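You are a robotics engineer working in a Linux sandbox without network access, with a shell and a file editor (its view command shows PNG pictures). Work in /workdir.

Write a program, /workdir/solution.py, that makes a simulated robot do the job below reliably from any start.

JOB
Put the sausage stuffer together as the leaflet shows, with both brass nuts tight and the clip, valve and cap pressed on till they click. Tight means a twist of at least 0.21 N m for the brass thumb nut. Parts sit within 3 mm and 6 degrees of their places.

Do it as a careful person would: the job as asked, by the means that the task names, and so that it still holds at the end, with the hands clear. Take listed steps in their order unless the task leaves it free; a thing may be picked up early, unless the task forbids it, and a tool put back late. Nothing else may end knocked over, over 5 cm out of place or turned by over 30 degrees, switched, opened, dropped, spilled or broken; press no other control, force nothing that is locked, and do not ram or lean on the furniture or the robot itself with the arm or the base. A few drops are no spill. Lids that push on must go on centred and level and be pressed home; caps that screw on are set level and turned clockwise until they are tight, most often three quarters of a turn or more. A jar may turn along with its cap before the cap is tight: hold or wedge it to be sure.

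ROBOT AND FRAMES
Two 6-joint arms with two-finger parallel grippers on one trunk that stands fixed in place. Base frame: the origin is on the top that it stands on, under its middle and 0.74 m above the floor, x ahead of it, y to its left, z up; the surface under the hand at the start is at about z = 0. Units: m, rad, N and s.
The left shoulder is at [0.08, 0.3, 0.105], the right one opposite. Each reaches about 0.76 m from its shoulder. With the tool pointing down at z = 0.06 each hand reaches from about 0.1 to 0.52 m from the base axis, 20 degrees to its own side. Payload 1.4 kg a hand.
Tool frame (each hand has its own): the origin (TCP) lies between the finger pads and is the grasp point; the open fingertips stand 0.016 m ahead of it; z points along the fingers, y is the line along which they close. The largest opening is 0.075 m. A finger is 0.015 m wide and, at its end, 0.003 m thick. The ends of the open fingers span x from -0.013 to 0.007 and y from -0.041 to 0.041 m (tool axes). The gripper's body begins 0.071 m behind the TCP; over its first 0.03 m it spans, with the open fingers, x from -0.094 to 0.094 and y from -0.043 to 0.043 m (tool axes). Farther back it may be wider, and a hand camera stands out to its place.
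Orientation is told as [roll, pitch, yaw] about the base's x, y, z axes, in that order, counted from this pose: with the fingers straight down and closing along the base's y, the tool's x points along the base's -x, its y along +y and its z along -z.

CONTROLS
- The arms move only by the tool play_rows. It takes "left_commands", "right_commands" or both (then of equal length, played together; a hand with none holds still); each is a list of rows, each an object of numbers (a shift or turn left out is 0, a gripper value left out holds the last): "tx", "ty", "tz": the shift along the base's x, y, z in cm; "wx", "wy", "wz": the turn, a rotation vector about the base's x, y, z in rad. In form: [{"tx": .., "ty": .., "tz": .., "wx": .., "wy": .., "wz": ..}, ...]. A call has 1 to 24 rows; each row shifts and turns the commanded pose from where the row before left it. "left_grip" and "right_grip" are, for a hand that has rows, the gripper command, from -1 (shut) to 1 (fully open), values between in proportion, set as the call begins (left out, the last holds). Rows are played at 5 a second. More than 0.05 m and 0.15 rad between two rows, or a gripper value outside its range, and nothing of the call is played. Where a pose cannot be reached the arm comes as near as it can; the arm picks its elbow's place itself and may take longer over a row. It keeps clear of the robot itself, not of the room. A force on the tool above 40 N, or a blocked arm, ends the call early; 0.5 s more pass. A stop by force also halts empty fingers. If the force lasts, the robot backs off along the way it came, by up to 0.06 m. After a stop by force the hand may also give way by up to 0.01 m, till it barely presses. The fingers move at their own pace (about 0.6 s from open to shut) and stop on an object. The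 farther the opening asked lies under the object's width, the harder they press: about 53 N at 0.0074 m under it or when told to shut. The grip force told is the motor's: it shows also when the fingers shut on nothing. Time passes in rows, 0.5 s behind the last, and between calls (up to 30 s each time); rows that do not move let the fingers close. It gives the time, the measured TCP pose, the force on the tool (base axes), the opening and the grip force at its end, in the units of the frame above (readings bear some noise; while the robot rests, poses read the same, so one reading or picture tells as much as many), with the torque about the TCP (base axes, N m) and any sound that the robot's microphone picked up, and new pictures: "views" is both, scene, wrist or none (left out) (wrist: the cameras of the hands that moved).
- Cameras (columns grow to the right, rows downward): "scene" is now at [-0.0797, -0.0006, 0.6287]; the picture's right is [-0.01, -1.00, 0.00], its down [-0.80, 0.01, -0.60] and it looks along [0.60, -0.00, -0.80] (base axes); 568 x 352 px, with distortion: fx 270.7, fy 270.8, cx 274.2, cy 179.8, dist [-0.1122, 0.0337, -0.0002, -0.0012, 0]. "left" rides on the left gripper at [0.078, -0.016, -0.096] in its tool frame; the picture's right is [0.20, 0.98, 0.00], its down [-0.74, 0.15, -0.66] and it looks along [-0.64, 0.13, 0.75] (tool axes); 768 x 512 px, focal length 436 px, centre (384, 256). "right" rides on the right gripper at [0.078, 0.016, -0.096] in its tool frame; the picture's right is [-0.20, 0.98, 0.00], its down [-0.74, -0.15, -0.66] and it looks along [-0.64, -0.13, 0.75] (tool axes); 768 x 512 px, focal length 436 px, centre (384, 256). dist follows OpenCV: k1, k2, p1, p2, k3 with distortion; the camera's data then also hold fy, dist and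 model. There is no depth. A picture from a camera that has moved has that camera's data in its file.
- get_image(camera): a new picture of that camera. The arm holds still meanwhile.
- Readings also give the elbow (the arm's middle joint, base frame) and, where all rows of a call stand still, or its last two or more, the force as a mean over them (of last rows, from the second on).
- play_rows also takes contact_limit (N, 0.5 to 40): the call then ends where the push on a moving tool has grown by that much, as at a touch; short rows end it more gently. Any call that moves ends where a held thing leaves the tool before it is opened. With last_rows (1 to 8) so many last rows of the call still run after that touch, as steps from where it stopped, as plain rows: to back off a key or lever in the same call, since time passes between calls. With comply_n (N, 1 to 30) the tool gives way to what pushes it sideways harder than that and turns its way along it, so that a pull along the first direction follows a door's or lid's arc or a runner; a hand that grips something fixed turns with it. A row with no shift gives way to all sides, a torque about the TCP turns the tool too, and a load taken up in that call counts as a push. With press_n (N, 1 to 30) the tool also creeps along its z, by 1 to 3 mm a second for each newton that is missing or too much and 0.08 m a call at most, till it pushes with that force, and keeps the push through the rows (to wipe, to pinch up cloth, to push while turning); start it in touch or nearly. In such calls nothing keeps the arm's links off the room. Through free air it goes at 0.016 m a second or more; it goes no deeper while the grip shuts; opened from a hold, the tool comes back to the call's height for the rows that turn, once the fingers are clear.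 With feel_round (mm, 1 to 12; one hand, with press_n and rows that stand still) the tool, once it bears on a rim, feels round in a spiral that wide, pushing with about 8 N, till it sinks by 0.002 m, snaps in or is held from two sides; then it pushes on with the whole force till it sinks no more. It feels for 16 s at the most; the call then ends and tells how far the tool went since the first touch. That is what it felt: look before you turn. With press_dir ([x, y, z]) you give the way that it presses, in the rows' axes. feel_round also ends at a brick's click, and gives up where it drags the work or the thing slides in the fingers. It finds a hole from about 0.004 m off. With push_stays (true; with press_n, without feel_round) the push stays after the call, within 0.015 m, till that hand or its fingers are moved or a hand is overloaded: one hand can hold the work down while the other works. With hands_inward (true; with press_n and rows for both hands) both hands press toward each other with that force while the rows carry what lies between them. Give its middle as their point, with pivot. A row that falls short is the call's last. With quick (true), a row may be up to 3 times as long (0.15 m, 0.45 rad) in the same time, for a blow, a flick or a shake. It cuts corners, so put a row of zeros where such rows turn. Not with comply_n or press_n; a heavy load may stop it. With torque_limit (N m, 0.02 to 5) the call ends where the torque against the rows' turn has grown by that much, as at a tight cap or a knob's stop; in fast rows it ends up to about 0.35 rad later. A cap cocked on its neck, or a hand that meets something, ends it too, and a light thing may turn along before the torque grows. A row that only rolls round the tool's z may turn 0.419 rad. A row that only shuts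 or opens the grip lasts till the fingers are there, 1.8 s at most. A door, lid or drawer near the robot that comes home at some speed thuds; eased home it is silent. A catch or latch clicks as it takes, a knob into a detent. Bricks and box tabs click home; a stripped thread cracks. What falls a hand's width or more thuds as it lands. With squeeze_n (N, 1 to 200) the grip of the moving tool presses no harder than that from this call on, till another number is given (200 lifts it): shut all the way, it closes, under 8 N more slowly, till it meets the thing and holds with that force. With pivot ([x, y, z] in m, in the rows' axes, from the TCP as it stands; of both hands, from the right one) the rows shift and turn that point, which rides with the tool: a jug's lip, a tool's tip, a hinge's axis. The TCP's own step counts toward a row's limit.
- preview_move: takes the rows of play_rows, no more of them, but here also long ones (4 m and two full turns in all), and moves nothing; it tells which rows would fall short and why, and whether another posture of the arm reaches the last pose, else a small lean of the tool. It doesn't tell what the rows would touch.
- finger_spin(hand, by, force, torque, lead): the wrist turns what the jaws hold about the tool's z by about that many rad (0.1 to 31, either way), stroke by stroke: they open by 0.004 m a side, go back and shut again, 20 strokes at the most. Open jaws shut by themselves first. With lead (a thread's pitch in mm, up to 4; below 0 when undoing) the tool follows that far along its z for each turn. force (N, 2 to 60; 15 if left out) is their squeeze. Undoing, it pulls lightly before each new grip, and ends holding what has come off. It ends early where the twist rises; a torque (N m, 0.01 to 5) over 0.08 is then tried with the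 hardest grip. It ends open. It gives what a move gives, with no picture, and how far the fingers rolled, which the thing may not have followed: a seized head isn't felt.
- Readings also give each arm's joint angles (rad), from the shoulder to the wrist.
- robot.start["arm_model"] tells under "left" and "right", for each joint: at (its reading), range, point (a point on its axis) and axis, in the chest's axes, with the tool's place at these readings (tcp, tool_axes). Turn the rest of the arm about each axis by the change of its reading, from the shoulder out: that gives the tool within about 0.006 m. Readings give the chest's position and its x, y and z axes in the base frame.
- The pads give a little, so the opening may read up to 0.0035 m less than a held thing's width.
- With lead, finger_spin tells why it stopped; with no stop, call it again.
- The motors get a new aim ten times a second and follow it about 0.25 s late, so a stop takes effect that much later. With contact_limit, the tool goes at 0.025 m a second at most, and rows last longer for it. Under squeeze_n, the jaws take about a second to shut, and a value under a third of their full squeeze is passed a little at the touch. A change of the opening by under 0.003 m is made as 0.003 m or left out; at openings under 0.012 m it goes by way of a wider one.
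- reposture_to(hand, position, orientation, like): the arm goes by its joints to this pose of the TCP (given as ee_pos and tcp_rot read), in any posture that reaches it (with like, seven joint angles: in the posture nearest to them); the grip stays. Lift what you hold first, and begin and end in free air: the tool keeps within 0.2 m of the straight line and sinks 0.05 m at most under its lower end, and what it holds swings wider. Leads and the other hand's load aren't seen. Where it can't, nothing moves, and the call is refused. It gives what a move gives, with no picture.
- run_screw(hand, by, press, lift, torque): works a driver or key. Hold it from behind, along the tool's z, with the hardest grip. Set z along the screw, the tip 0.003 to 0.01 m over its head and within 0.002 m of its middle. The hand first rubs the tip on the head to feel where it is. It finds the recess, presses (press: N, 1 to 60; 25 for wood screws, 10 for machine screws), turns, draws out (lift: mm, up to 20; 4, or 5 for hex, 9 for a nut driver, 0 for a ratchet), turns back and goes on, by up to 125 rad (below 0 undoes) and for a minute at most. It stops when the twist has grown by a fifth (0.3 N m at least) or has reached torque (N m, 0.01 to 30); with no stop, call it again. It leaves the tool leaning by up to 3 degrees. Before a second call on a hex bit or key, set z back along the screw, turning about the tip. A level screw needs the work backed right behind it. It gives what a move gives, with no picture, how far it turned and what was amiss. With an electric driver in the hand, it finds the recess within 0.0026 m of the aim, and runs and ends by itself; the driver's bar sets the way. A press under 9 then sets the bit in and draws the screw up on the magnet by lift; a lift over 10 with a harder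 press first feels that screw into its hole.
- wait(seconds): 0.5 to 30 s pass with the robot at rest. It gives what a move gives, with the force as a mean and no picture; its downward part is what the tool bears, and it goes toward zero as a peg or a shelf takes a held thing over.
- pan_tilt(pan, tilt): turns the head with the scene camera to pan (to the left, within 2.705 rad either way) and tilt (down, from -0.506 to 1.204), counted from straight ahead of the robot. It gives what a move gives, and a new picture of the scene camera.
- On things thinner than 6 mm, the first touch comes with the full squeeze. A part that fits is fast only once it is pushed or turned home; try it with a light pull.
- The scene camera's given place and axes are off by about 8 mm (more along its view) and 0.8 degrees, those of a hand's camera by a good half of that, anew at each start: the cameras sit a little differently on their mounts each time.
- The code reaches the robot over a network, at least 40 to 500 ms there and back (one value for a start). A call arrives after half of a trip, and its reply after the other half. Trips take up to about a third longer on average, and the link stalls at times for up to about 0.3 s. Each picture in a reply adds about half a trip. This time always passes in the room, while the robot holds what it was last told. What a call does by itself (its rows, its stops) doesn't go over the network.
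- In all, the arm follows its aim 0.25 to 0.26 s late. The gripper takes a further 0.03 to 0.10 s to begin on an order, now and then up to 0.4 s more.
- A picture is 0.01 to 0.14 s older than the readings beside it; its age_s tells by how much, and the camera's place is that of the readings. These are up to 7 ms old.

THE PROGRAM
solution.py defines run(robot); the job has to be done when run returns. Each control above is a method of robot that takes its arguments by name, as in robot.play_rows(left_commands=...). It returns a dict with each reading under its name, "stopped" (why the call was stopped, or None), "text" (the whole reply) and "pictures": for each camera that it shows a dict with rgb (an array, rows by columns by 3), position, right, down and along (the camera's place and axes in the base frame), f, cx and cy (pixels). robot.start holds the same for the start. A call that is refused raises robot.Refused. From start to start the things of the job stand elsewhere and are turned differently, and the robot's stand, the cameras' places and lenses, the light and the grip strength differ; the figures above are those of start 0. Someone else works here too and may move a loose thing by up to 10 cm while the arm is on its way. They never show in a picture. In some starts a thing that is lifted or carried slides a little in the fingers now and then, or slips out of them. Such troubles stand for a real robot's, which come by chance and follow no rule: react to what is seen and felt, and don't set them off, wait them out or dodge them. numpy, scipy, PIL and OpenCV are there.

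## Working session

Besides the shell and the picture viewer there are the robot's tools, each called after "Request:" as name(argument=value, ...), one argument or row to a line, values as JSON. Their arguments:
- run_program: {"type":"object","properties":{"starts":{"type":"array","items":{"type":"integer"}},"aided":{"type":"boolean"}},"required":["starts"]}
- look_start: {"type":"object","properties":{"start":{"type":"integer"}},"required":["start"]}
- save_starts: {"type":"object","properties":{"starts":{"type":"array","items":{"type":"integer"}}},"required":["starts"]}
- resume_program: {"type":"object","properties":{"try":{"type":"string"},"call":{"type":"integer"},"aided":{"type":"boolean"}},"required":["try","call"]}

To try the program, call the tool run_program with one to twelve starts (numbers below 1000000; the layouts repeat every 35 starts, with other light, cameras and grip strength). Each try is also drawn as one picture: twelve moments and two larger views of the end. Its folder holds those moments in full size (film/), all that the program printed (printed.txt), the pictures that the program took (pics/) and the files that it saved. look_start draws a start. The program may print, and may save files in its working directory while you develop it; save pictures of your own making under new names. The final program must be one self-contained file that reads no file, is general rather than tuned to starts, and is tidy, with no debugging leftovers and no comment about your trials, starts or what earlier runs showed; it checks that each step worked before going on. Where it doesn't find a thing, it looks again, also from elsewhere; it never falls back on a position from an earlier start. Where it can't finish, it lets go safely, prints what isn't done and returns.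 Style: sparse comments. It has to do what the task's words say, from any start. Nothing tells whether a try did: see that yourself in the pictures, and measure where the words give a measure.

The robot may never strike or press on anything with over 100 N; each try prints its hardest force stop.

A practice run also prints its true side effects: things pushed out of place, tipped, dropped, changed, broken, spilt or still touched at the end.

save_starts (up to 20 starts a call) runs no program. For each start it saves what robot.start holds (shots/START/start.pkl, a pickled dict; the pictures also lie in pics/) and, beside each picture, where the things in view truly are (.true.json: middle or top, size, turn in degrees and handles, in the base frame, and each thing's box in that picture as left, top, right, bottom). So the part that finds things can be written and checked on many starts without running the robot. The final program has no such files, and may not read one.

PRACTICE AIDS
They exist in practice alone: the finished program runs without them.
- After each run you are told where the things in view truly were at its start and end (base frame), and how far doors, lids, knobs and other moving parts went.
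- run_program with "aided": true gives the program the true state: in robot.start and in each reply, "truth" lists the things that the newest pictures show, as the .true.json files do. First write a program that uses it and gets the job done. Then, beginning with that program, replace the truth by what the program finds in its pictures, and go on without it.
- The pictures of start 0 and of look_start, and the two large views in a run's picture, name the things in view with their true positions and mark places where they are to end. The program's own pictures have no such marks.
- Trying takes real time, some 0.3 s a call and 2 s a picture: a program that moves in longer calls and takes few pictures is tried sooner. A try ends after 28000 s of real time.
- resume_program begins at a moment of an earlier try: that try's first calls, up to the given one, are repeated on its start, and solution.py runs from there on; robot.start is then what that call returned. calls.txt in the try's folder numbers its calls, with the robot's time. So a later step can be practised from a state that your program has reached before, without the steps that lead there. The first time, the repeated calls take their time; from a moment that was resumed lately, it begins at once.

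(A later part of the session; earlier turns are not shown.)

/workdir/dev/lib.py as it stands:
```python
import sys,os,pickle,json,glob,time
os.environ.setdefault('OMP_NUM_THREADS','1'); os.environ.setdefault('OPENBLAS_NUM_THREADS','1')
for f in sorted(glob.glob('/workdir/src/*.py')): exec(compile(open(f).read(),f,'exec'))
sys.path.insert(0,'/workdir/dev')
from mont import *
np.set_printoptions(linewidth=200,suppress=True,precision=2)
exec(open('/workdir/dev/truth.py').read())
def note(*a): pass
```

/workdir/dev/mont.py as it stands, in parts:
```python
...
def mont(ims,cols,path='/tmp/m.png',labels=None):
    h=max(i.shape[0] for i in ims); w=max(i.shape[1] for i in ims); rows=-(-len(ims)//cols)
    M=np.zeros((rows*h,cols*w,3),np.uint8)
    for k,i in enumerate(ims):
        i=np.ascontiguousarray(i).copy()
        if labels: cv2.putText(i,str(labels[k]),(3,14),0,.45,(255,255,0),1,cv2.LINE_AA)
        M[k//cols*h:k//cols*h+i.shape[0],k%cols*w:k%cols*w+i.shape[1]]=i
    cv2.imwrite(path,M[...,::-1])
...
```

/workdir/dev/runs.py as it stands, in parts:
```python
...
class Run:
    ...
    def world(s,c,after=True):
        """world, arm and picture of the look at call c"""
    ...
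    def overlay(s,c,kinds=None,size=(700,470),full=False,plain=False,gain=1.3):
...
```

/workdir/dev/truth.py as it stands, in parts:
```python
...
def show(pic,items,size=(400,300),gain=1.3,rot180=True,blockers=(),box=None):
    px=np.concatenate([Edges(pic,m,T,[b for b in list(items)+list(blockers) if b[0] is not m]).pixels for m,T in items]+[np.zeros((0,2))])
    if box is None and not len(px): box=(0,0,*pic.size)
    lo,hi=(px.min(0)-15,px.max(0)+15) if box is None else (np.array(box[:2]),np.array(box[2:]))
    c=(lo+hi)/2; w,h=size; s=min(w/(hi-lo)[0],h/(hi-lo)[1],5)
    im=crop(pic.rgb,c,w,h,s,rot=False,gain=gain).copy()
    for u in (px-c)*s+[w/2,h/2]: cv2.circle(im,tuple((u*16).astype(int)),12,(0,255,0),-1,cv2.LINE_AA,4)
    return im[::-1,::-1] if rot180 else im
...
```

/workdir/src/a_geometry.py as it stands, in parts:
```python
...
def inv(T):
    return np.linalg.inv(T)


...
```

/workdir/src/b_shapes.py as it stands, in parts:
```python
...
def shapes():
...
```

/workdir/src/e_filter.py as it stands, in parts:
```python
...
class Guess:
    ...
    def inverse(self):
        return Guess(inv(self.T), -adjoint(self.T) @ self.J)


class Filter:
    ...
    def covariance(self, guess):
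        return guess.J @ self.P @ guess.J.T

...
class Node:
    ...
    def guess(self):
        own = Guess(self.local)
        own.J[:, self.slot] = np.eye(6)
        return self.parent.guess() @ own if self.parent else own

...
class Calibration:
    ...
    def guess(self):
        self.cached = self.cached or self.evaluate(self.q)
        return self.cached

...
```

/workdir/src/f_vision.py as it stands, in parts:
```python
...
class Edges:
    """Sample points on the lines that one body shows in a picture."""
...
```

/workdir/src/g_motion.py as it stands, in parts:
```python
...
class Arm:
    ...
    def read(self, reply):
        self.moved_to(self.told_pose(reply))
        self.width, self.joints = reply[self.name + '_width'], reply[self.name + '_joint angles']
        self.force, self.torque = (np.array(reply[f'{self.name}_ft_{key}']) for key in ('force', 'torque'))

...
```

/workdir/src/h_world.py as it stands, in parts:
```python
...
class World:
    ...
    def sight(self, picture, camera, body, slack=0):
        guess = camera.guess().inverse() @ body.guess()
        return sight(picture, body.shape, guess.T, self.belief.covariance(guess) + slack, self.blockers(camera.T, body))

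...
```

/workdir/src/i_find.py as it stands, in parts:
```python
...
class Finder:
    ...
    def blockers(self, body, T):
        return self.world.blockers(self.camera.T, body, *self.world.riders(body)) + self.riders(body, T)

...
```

```bash
cd /workdir; python3 dev/cstat.py /tmp/c1.pkl,/tmp/c2.pkl .45 board,barrel,yoke,crank,clip,cap,nut,pan v | cut -c1-125;  python3 dev/cstat.py /tmp/c1.pkl,/tmp/c2.pkl .45 rod v | cut -c1-125 | head -24
```

```text
board  inview  58 true  61 pass  30 (wrong way 0) false  83 pass  2 | T sup 0.57/0.70/0.77 col 0.63/0.71/0.78 apart 0.90/0.96
     27.2 55 F sup 0.52 col 0.74 ap 0.82 sh 0.67 len 840 sur 15 rng 0.31 el 60 ang 0 [ 438 -179   11]
     27.4 150 F sup 0.49 col 0.58 ap 0.99 sh 0.77 len 690 sur 1 rng 0.41 el 32 ang 179 [ 473 -321   16]
     27.0 68 T sup 0.57 col 0.82 ap 0.93 sh 0.76 len 1000 sur 35 rng 0.33 el 58 ang 1 [ 444 -229   10]
     27.2 106 T sup 0.46 col 0.66 ap 0.95 sh 1.00 len 865 sur 28 rng 0.41 el 36 ang 179 [ 434 -129   12]
     27.6 101 T sup 0.63 col 0.48 ap 0.99 sh 0.90 len 594 sur 5 rng 0.44 el 35 ang 179 [ 419 -106   14]
barrel inview  38 true  27 pass  13 (wrong way 3) false  22 pass  0 | T sup 0.18/0.62/0.76 col 0.26/0.43/0.62 apart 0.83/0.98
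     27.5 48 T sup 0.17 col 0.50 ap 0.88 sh 1.00 len 1431 sur 0 rng 0.24 el 40 ang 131 [475 140  48]
     27.7 40 T sup 0.19 col 0.20 ap 0.81 sh 0.92 len 988 sur 4 rng 0.28 el 29 ang 141 [372 193  50]
     27.11 27 T sup 0.18 col 0.38 ap 0.73 sh 0.88 len 1983 sur 0 rng 0.20 el 56 ang 54 [403 233  48]
yoke   inview  51 true  43 pass  31 (wrong way 0) false  27 pass  2 | T sup 0.70/0.83/0.87 col 0.51/0.70/0.81 apart 0.83/0.95
     27.3 17 F sup 0.60 col 0.61 ap 0.81 sh 1.00 len 1318 sur 1 rng 0.31 el 53 ang 179 [200  27  22]
     27.9 58 F sup 0.67 col 0.61 ap 0.85 sh 0.73 len 1101 sur 1 rng 0.27 el 45 ang 179 [ 254 -252   22]
     27.2 17 T sup 0.84 col 0.78 ap 0.96 sh 1.00 len 1281 sur 21 rng 0.31 el 38 ang 2 [222 -51  31]
     27.5 29 T sup 0.47 col 0.35 ap 0.74 sh 0.93 len 1496 sur 10 rng 0.28 el 69 ang 1 [ 226 -240   24]
     27.8 134 T sup 0.33 col 0.51 ap 0.93 sh 0.91 len 798 sur 2 rng 0.36 el 38 ang 0 [244 -77  22]
crank  inview  36 true  39 pass  20 (wrong way 0) false 304 pass  0 | T sup 0.40/0.69/0.76 col 0.51/0.63/0.70 apart 0.73/0.97
     27.0 68 T sup 0.41 col 0.62 ap 0.94 sh 0.90 len 436 sur 3 rng 0.38 el 48 ang 2 [ 325 -339   11]
     27.0 80 T sup 0.48 col 0.60 ap 0.93 sh 1.00 len 1044 sur 4 rng 0.21 el 38 ang 1 [ 326 -340   11]
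     27.1 19 T sup 0.47 col 0.53 ap 0.99 sh 0.77 len 379 sur 1 rng 0.39 el 37 ang 1 [ 281 -310    9]
     27.1 65 T sup 0.42 col 0.63 ap 0.99 sh 1.00 len 543 sur 0 rng 0.34 el 41 ang 4 [ 274 -312   12]
     27.1 79 T sup 0.48 col 0.64 ap 0.99 sh 0.87 len 494 sur 1 rng 0.42 el 38 ang 0 [ 274 -308   10]
     27.2 55 T sup 0.63 col 0.63 ap 0.55 sh 0.79 len 684 sur 2 rng 0.29 el 72 ang 0 [ 334 -251   12]
     27.3 8 T sup 0.53 col 0.74 ap 0.70 sh 0.99 len 829 sur 0 rng 0.29 el 71 ang 0 [ 328 -110   12]
     27.4 67 T sup 0.23 col 0.63 ap 0.75 sh 1.00 len 749 sur 0 rng 0.31 el 64 ang 5 [ 232 -385   11]
     27.4 150 T sup 0.25 col 0.63 ap 0.85 sh 1.00 len 921 sur 1 rng 0.26 el 60 ang 4 [ 237 -386   10]
     27.8 134 T sup 0.29 col 0.69 ap 0.72 sh 1.00 len 859 sur 1 rng 0.26 el 63 ang 3 [ 289 -243   11]
     27.10 128 T sup 0.69 col 0.67 ap 0.73 sh 1.00 len 734 sur 2 rng 0.32 el 60 ang 0 [ 253 -449   11]
clip   inview  31 true  35 pass  29 (wrong way 2) false 331 pass  2 | T sup 0.60/0.76/0.84 col 0.41/0.59/0.73 apart 0.90/0.96
     27.0 68 F sup 0.57 col 0.58 ap 0.84 sh 0.66 len 185 sur 0 rng 0.40 el 44 ang 179 [ 325 -373    8]
     27.2 79 F sup 0.57 col 0.52 ap 0.84 sh 1.00 len 181 sur 0 rng 0.41 el 35 ang 100 [ 372 -253    7]
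     27.2 37 T sup 0.48 col 0.24 ap 0.94 sh 1.01 len 306 sur 2 rng 0.35 el 52 ang 179 [157 447   8]
cap    inview  49 true  57 pass  46 (wrong way 1) false 351 pass  3 | T sup 0.74/0.86/0.92 col 0.46/0.57/0.67 apart 0.94/0.99
     27.1 59 F sup 0.67 col 0.54 ap 0.98 sh 0.73 len 66 sur 0 rng 0.44 el 33 ang 89 [429 343  10]
     27.6 31 F sup 0.57 col 0.58 ap 0.85 sh 1.00 len 89 sur 0 rng 0.43 el 39 ang 89 [329 518  10]
     27.10 113 F sup 0.61 col 0.55 ap 0.86 sh 0.94 len 79 sur 0 rng 0.44 el 33 ang 89 [406 186  11]
     27.5 9 T sup 0.91 col 0.49 ap 0.80 sh 1.00 len 120 sur 0 rng 0.32 el 60 ang 0 [ 359 -238   10]
     27.6 25 T sup 0.74 col 0.61 ap 0.79 sh 1.00 len 89 sur 0 rng 0.42 el 26 ang 0 [ 498 -147    8]
nut    inview  88 true 101 pass  73 (wrong way 0) false 155 pass  2 | T sup 0.46/0.69/0.78 col 0.78/0.88/0.92 apart 0.82/0.98
     27.2 17 F sup 0.60 col 0.81 ap 0.96 sh 1.01 len 218 sur 3 rng 0.41 el 30 ang 0 [ 330 -161   13]
     27.2 23 F sup 0.62 col 0.87 ap 0.91 sh 1.00 len 232 sur 2 rng 0.37 el 41 ang 0 [374 -47  11]
     27.1 8 T sup 0.35 col 0.92 ap 0.99 sh 1.00 len 323 sur 1 rng 0.33 el 44 ang 179 [ 388 -254   12]
     27.1 19 T sup 0.45 col 0.90 ap 1.00 sh 1.00 len 196 sur 0 rng 0.45 el 31 ang 90 [ 386 -253   13]
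     27.1 93 T sup 0.39 col 0.90 ap 0.99 sh 1.00 len 325 sur 0 rng 0.30 el 56 ang 0 [ 384 -255    9]
     27.2 106 T sup 0.42 col 0.83 ap 0.99 sh 0.65 len 147 sur 0 rng 0.36 el 41 ang 90 [ 339 -149   13]
     27.2 109 T sup 0.72 col 0.89 ap 0.73 sh 1.00 len 237 sur 0 rng 0.34 el 54 ang 0 [379 -30   9]
     27.2 109 T sup 0.56 col 0.34 ap 0.54 sh 1.00 len 346 sur 1 rng 0.30 el 65 ang 0 [ 346 -145    9]
     27.3 78 T sup 0.40 col 0.86 ap 0.34 sh 1.00 len 302 sur 0 rng 0.30 el 53 ang 0 [ 444 -219    9]
     27.3 82 T sup 0.39 col 0.95 ap 0.49 sh 1.00 len 370 sur 0 rng 0.30 el 67 ang 0 [ 443 -223    9]
     27.4 26 T sup 0.46 col 0.89 ap 1.00 sh 0.96 len 220 sur 0 rng 0.41 el 26 ang 176 [ 443 -331   16]
     27.5 76 T sup 0.49 col 0.87 ap 0.99 sh 0.84 len 487 sur 6 rng 0.22 el 44 ang 0 [ 600 -356   11]
     27.6 25 T sup 0.52 col 0.27 ap 0.81 sh 1.00 len 258 sur 0 rng 0.36 el 30 ang 0 [491 -21  10]
     27.8 43 T sup 0.31 col 0.70 ap 0.77 sh 0.99 len 336 sur 3 rng 0.28 el 58 ang 73 [ 386 -222   16]
     27.8 70 T sup 0.27 col 0.60 ap 0.56 sh 1.00 len 328 sur 2 rng 0.30 el 37 ang 90 [ 385 -126   13]
     27.8 76 T sup 0.39 col 0.97 ap 0.94 sh 0.75 len 294 sur 0 rng 0.29 el 82 ang 0 [ 378 -117    9]
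     27.8 76 T sup 0.47 col 0.53 ap 0.75 sh 1.00 len 267 sur 0 rng 0.32 el 62 ang 0 [ 379 -224    9]
     27.8 134 T sup 0.27 col 0.47 ap 0.72 sh 0.99 len 326 sur 2 rng 0.29 el 51 ang 90 [ 389 -221   17]
pan    inview  33 true  43 pass  28 (wrong way 0) false 384 pass  0 | T sup 0.48/0.71/0.78 col 0.71/0.81/0.95 apart 0.85/0.95
     27.4 129 T sup 0.72 col 0.79 ap 0.61 sh 1.00 len 762 sur 7 rng 0.31 el 72 ang 0 [152  12   4]
rod    inview  56 true  50 pass  31 (wrong way 0) false 486 pass 19 | T sup 0.52/0.69/0.82 col 0.37/0.55/0.71 apart 0.91/1.00
     27.0 63 F sup 0.55 col 0.64 ap 0.76 sh 0.81 len 246 sur 0 rng 0.42 el 36 ang 89 [226  -9   6]
     27.3 78 F sup 0.55 col 0.35 ap 0.86 sh 0.78 len 223 sur 0 rng 0.39 el 39 ang 89 [349 -91   6]
     27.4 8 F sup 0.47 col 0.98 ap 0.81 sh 0.85 len 255 sur 0 rng 0.36 el 44 ang 90 [ 595 -218    9]
     27.4 138 F sup 0.52 col 0.31 ap 0.96 sh 0.75 len 283 sur 0 rng 0.40 el 44 ang 89 [ 95 340   6]
     27.4 144 F sup 0.49 col 0.41 ap 0.81 sh 1.00 len 185 sur 0 rng 0.44 el 30 ang 90 [  34 -262    5]
     27.5 13 F sup 0.49 col 0.35 ap 0.88 sh 1.00 len 278 sur 0 rng 0.41 el 43 ang 90 [ 341 -375    7]
     27.5 29 F sup 0.62 col 0.42 ap 0.89 sh 0.76 len 228 sur 0 rng 0.39 el 45 ang 89 [ 348 -373    6]
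     27.5 48 F sup 0.56 col 0.98 ap 0.88 sh 0.69 len 127 sur 0 rng 0.41 el 29 ang 89 [671 198   5]
     27.7 8 F sup 0.53 col 0.95 ap 0.91 sh 0.68 len 141 sur 0 rng 0.41 el 36 ang 90 [ 604 -116   12]
     27.8 29 F sup 0.47 col 0.92 ap 0.81 sh 0.74 len 389 sur 0 rng 0.31 el 51 ang 90 [178 365   5]
     27.8 37 F sup 0.51 col 0.92 ap 0.88 sh 0.74 len 176 sur 0 rng 0.39 el 30 ang 89 [587 -82   6]
     27.8 120 F sup 0.54 col 0.94 ap 0.76 sh 0.81 len 220 sur 0 rng 0.41 el 39 ang 89 [603 328   5]
     27.10 73 F sup 0.50 col 0.71 ap 0.80 sh 1.00 len 308 sur 0 rng 0.37 el 53 ang 90 [  24 -264    6]
     27.10 119 F sup 0.49 col 0.51 ap 0.76 sh 1.00 len 423 sur 0 rng 0.36 el 28 ang 90 [  85 -256    5]
     27.10 119 F sup 0.51 col 0.38 ap 0.85 sh 0.99 len 339 sur 1 rng 0.38 el 26 ang 90 [  84 -331    5]
     27.10 138 F sup 0.45 col 0.59 ap 0.92 sh 0.67 len 149 sur 0 rng 0.40 el 37 ang 90 [ 508 -283    5]
     27.11 46 F sup 0.45 col 0.41 ap 0.86 sh 0.99 len 278 sur 1 rng 0.34 el 39 ang 90 [ 296 -108    6]
     27.11 51 F sup 0.50 col 0.22 ap 0.83 sh 0.71 len 421 sur 0 rng 0.24 el 62 ang 89 [297 378   6]
     27.11 69 F sup 0.53 col 0.44 ap 0.87 sh 0.85 len 163 sur 0 rng 0.38 el 25 ang 90 [617 464   5]
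     27.3 23 T sup 0.19 col 0.14 ap 0.89 sh 0.89 len 374 sur 0 rng 0.19 el 70 ang 0 [ 436 -121   74]
     27.6 8 T sup 0.44 col 0.74 ap 1.00 sh 0.77 len 226 sur 2 rng 0.37 el 41 ang 0 [430   1  70]
```

```bash
cd /workdir; cat > dev/cshow.py <<'E'
"""cshow.py FILES run:c:kind ..."""
exec(open('/workdir/dev/runs.py').read())
rows=[r for f in sys.argv[1].split(',') for r in pickle.load(open(f,'rb')) if 'sup' in r]; ims=[]; lab=[]; RS={}
for a in sys.argv[2:]:
    n,c,k=a.split(':'); R=RS.setdefault(n,None) or Run(n); RS[n]=R; w,arm,pic=R.world(int(c))
    r=min([r for r in rows if (r['run'],r['c'],r['kind'])==(n,int(c),k)],key=lambda r:r['d'])
    px=Edges(pic,shapes()[k].mesh,r['T'],[]).pixels
    ims.append(show(pic,[(shapes()[k].mesh,r['T'])],(380,300),1.3,False,box=(*(px.min(0)-30),*(px.max(0)+30)))); lab.append(a+' %.2f'%r['sup'])
mont(ims,5,labels=lab)
E
python3 dev/cshow.py /tmp/c1.pkl,/tmp/c2.pkl 27.4:67:crank 27.4:150:crank 27.8:134:crank 27.1:65:crank 27.0:80:crank 27.8:43:nut 27.8:70:nut 27.8:76:nut 27.3:82:nut 27.1:93:nut 27.5:48:barrel 27.7:40:barrel 27.11:27:barrel 27.3:17:yoke 27.9:58:yoke
```

```text
(no output)
```

View /tmp/m.png

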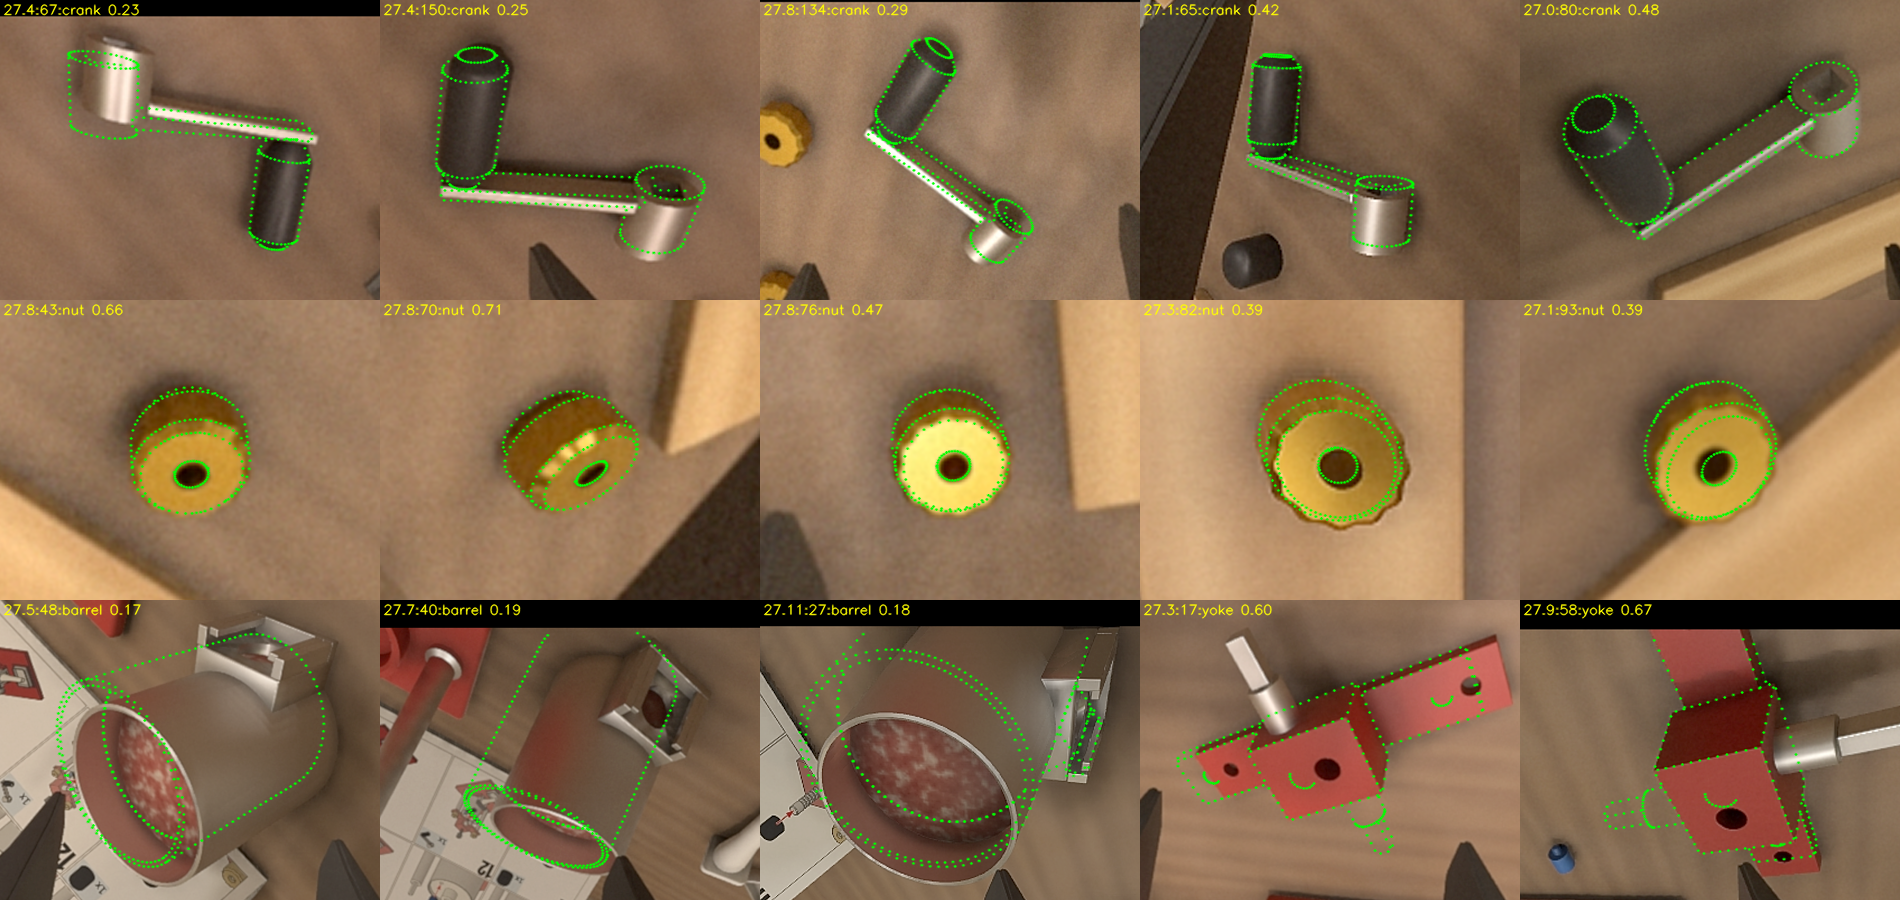

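```bash
cd /workdir; grep -v "cand \|reply:" runs/027_start2/log.txt | cut -c1-130 | head -70
```

```text
#0 0s rivals frame  [] 0
#0 0s FOUND frame [373.53 136.71  84.93] sup 0.50 col 0.81 len 2015 sur 4.7 0
#0 0s rivals leaflet  [-444, -488] 2
#0 0s FOUND leaflet [597.66 157.2  135.78] sup 0.87 col 0.70 len 646 sur 2.2 2
#0 0s rivals board  [-220] 1
#0 0s FOUND board [ 438.3  -129.27   16.96] sup 0.56 col 0.78 len 724 sur 4.2 1
#0 0s rivals yoke  [] 0
#0 0s FOUND yoke [236.2  -39.68  22.47] sup 0.64 col 0.83 len 775 sur 1.9 0
#5 16s explore [0.4  0.12 0.  ] None
#7 23s explore [ 0.44 -0.04  0.  ] right
#8 23s rivals leaflet  [-327, -336] 0
#8 23s rivals board  [-157] 0
#8 23s rivals rod  [] 0
#8 23s FOUND rod [440.63 -22.64  74.63] sup 0.70 col 0.58 len 238 sur 0.5 0
#8 23s rivals cap  [-1, -7, -24] 2
#8 23s FOUND cap [ 644.76 -170.47   10.54] sup 0.90 col 0.63 len 72 sur 0.0 2
#8 23s rivals nut  [-50, -73] 0
#8 23s FOUND nut [381.31 -24.25   9.01] sup 0.70 col 0.90 len 238 sur 0.2 0
#8 23s rivals valve  [] 0
#8 23s FOUND valve [ 516.79 -232.      6.99] sup 0.80 col 0.85 len 62 sur 0.3 0
#13 46s explore [0.53 0.21 0.  ] left
#14 46s       MISSED frame sup 0.34 col 0.65 len 2352 sur 3.2  
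#14 46s       MISSED board sup 0.00 col 0.00 len 0 sur 0.0  
#14 46s       MISSED yoke sup 0.29 col 0.24 len 158 sur 14.5  
#14 46s rivals cap  [-1, -7] 2
#14 46s LOST board
#14 46s LOST yoke
#14 46s LOST valve
#16 58s explore [ 0.25 -0.04  0.  ] left
#17 58s       MISSED nut sup 0.27 col 0.64 len 298 sur 21.4  
#17 58s rivals cap  [-1, -7] 2
#17 58s rivals crank  [] 0
#17 58s FOUND crank [ 321.23 -277.19   11.  ] sup 0.53 col 0.40 len 281 sur 0.8 0
#17 58s rivals nut  [-93] 0
#17 58s FOUND nut [366.74 -43.     9.03] sup 0.66 col 0.88 len 323 sur 7.6 0
#19 84s explore [0.27 0.17 0.  ] left
#20 84s       MISSED frame sup 0.24 col 0.82 len 3449 sur 47.8  
#20 84s       MISSED nut sup 0.19 col 0.01 len 162 sur 0.2  
#20 84s       MISSED nut sup 0.30 col 0.76 len 143 sur 0.4  
#20 84s rivals cap  [-1, -7] 2
#20 84s LOST nut
#20 84s rivals yoke  [-237] 0
#20 84s FOUND yoke [230.   -64.6   22.62] sup 0.81 col 0.75 len 808 sur 12.8 0
#20 84s rivals pan  [] 0
#20 84s FOUND pan [193.89 166.4    6.84] sup 0.73 col 0.81 len 594 sur 3.5 0
#20 84s rivals nut  [-13, -15, -20] 3
#20 84s FOUND nut [ 339.64 -174.42    9.01] sup 0.64 col 0.77 len 122 sur 0.0 3
#22 106s explore [ 0.43 -0.06  0.  ] left
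#23 106s       MISSED frame sup 0.24 col 0.44 len 998 sur 14.3  
#23 106s       MISSED rod sup 0.27 col 0.13 len 333 sur 10.1  
#23 106s rivals cap switched [-2, -3] 2
#23 106s rivals nut  [-36, -43, -51] 0
#23 106s rivals board  [] 0
#23 106s FOUND board [ 437.91 -166.05   16.92] sup 0.49 col 0.74 len 686 sur 5.1 0
#25 123s explore [0.43 0.38 0.  ] left
#26 123s       MISSED frame sup 0.15 col 0.18 len 280 sur 15.1  
#26 123s rivals cap  [-2, -3] 2
#26 123s LOST frame
#26 123s rivals piston  [-1, -4, -4] 23
#26 123s FOUND piston [441.33 438.07  18.05] sup 0.79 col 0.97 len 785 sur 4.4 23
#28 133s explore [0.38 0.14 0.  ] left
#29 133s       MISSED board sup 0.40 col 0.81 len 428 sur 6.6  
#29 133s       MISSED rod sup 0.12 col 0.00 len 233 sur 0.1  
#29 133s rivals piston  [-4, -4, -5] 22
#29 133s rivals cap  [-1, -2] 2
#29 133s rivals frame  [-1569, -1593, -1595] 0
#29 133s FOUND frame [369.18 114.13  85.19] sup 0.67 col 0.85 len 3190 sur 11.1 0
#32 149s explore [0.58 0.04 0.  ] left
#33 149s       MISSED leaflet sup 0.27 col 0.53 len 1006 sur 10.0  
#33 149s       MISSED board sup 0.11 col 0.76 len 475 sur 0.5  
```

```bash
cd /workdir; python3 - <<'E'
exec(open('/workdir/dev/runs.py').read())
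R=Run('27.2')
ims=[R.overlay(c,None,(640,430),full=True) for c in (8,14,17,20)]
w,arm,pic=R.world(14,False)
ims.append(show(pic,[(b.shape.mesh,inv(arm.camera.T)@b.T) for b in w.known],(640,430),1.3,False,w.blockers(arm.camera.T),(0,0,768,512)))
g=arm.camera.guess().inverse()@w['frame'].guess(); print(np.sqrt(np.diag(w.belief.covariance(g)))*np.r_[[1e3]*3,[57]*3])
for b in w.known:
    print(b.kind, (lambda s: s and (s.support,s.colour,s.length,s.surprise))(w.sight(pic,arm.camera,b)))
mont(ims,3,labels=[8,14,17,20,'14 before'])
E
sed -n 85,159p src/e_filter.py
```

```text
[14.12 21.88 16.54  3.23  2.29  2.36]
frame (np.float64(0.37676587458986865), np.float64(0.6609936797969679), np.float64(2332.364363694965), np.float64(3.2501333667913013))
leaflet (np.float64(0.43636812125412894), np.float64(0.5911688508148136), np.float64(403.7195589250977), np.float64(1.5798803452314902))
board (np.float64(0.2901917697260792), np.float64(0.030264384592333767), np.float64(160.0858074775241), np.float64(0.9545708995485752))
yoke None
rod None
cap None
nut None
valve None
    def rides_on(self, other):
        return self is other or (isinstance(self.parent, Node) and self.parent.rides_on(other)) or self.parent is other


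class Calibration:
    """How an arm's true tool pose differs from its readings."""

    OFFSET, PLAY, SAG, BACKLASH, BUILD = slice(0, 6), slice(6, 12), slice(12, 18), slice(18, 24), slice(24, 36)
    PLAY_SIGMA = np.array([0.06, 0.07, 0.09, 0.12, 0.12, 0.15]) * DEG

    def __init__(self, belief, side, q):
        self.belief, self.side, self.q, self.slack, self.cached = belief, side, q, np.zeros(6), None
        self.values = np.r_[np.zeros(12), 0, 0.05, 0.3, 0.15, 0, 0, 0.08, 0.05, 0.03, 0.02, 0.07, 0.08, np.zeros(12)]
        self.values *= DEG
        belief.enrol(self, np.diag(np.r_[
            np.array([0.6, 0.6, 1.5, 2.2, 2.2, 2.2]) * DEG, self.PLAY_SIGMA,
            np.array([0, 0.05, 0.3, 0.25, 0.3, 0, 0.04, 0.04, 0.04, 0.04, 0.04, 0.04]) * DEG,
            np.array([3, 3, 2, 1.5, 1.5, 1.5, 1.5, 1.5]) * MM, np.array([0.3, 0.3, 0.4, 0.4]) * DEG] ** 2))

    def correct(self, step):
        self.values += step
        self.cached = None

    def slack_at(self, q):
        return np.clip(self.slack + (q - self.q) / (0.1 * DEG), -1, 1)

    def moved_to(self, q):
        self.shake(np.exp(-abs(q - self.q) / 0.3 - norm(q - self.q) / 1.5))
        self.slack, self.q = self.slack_at(q), q

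    def shake(self, kept):
        """Forgets part of the joints' play, which changes as they move or take a load."""
        slot = slice(self.slot.start + self.PLAY.start, self.slot.start + self.PLAY.stop)
        kept = np.broadcast_to(kept, 6)
        self.belief.remap(slot, np.eye(STATES)[slot] * kept[:, None], np.diag(self.PLAY_SIGMA ** 2 * (1 - kept ** 2)))
        self.values[self.PLAY] *= kept
        self.cached = None

    def bend(self):
        """Allows for the joints giving way while the tool bears on something."""
        slot = slice(self.slot.start + self.PLAY.start, self.slot.start + self.PLAY.stop)
        self.belief.P[slot, slot] += np.diag((2 * self.PLAY_SIGMA) ** 2)

    def evaluate(self, q):
        x, slack = self.values, self.slack_at(q)
        load = gravity_torques(*chain(self.side, q)[:2])
        points, axes, T = chain(self.side, q + x[self.OFFSET] + x[self.PLAY] + x[self.SAG] * load
                                - x[self.BACKLASH] * slack)
        shifts = [EX, EY, EZ, *unit(np.diff(points[1:4], axis=0)), *T[:3, :3].T]
        hinges = [*zip(points, axes), (points[0], EX), (points[0], EY), (points[5], T[:3, 0]), (points[5], T[:3, 1])]
        twists = adjoint(inv(T)) @ np.array([np.r_[np.cross(p, a), a] for p, a in hinges]
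                                            + [np.r_[d, 0, 0, 0] for d in shifts]).T
        joints, build = twists[:, :6], np.c_[twists[:, 10:], twists[:, 6:10]]
        guess = Guess(T @ nudge(build @ x[self.BUILD]))
        guess.J[:, self.slot] = np.c_[joints, joints, joints * load, -joints * slack, build]
        return guess

    def guess(self):
        self.cached = self.cached or self.evaluate(self.q)
        return self.cached

    @property
    def T(self):
        return self.guess().T

    def reading_for(self, T):
        wanted, q = inverse(self.side, T), self.q
        for _ in range(4):
            q = q + wanted - inverse(self.side, self.evaluate(q).T)
        return q

    def room(self, q):
        """How far true joint angles are from the nearest limit."""
        q = q - self.values[self.OFFSET]
        return np.minimum(q - LOW - STRETCH, HIGH - q).min(-1)
```

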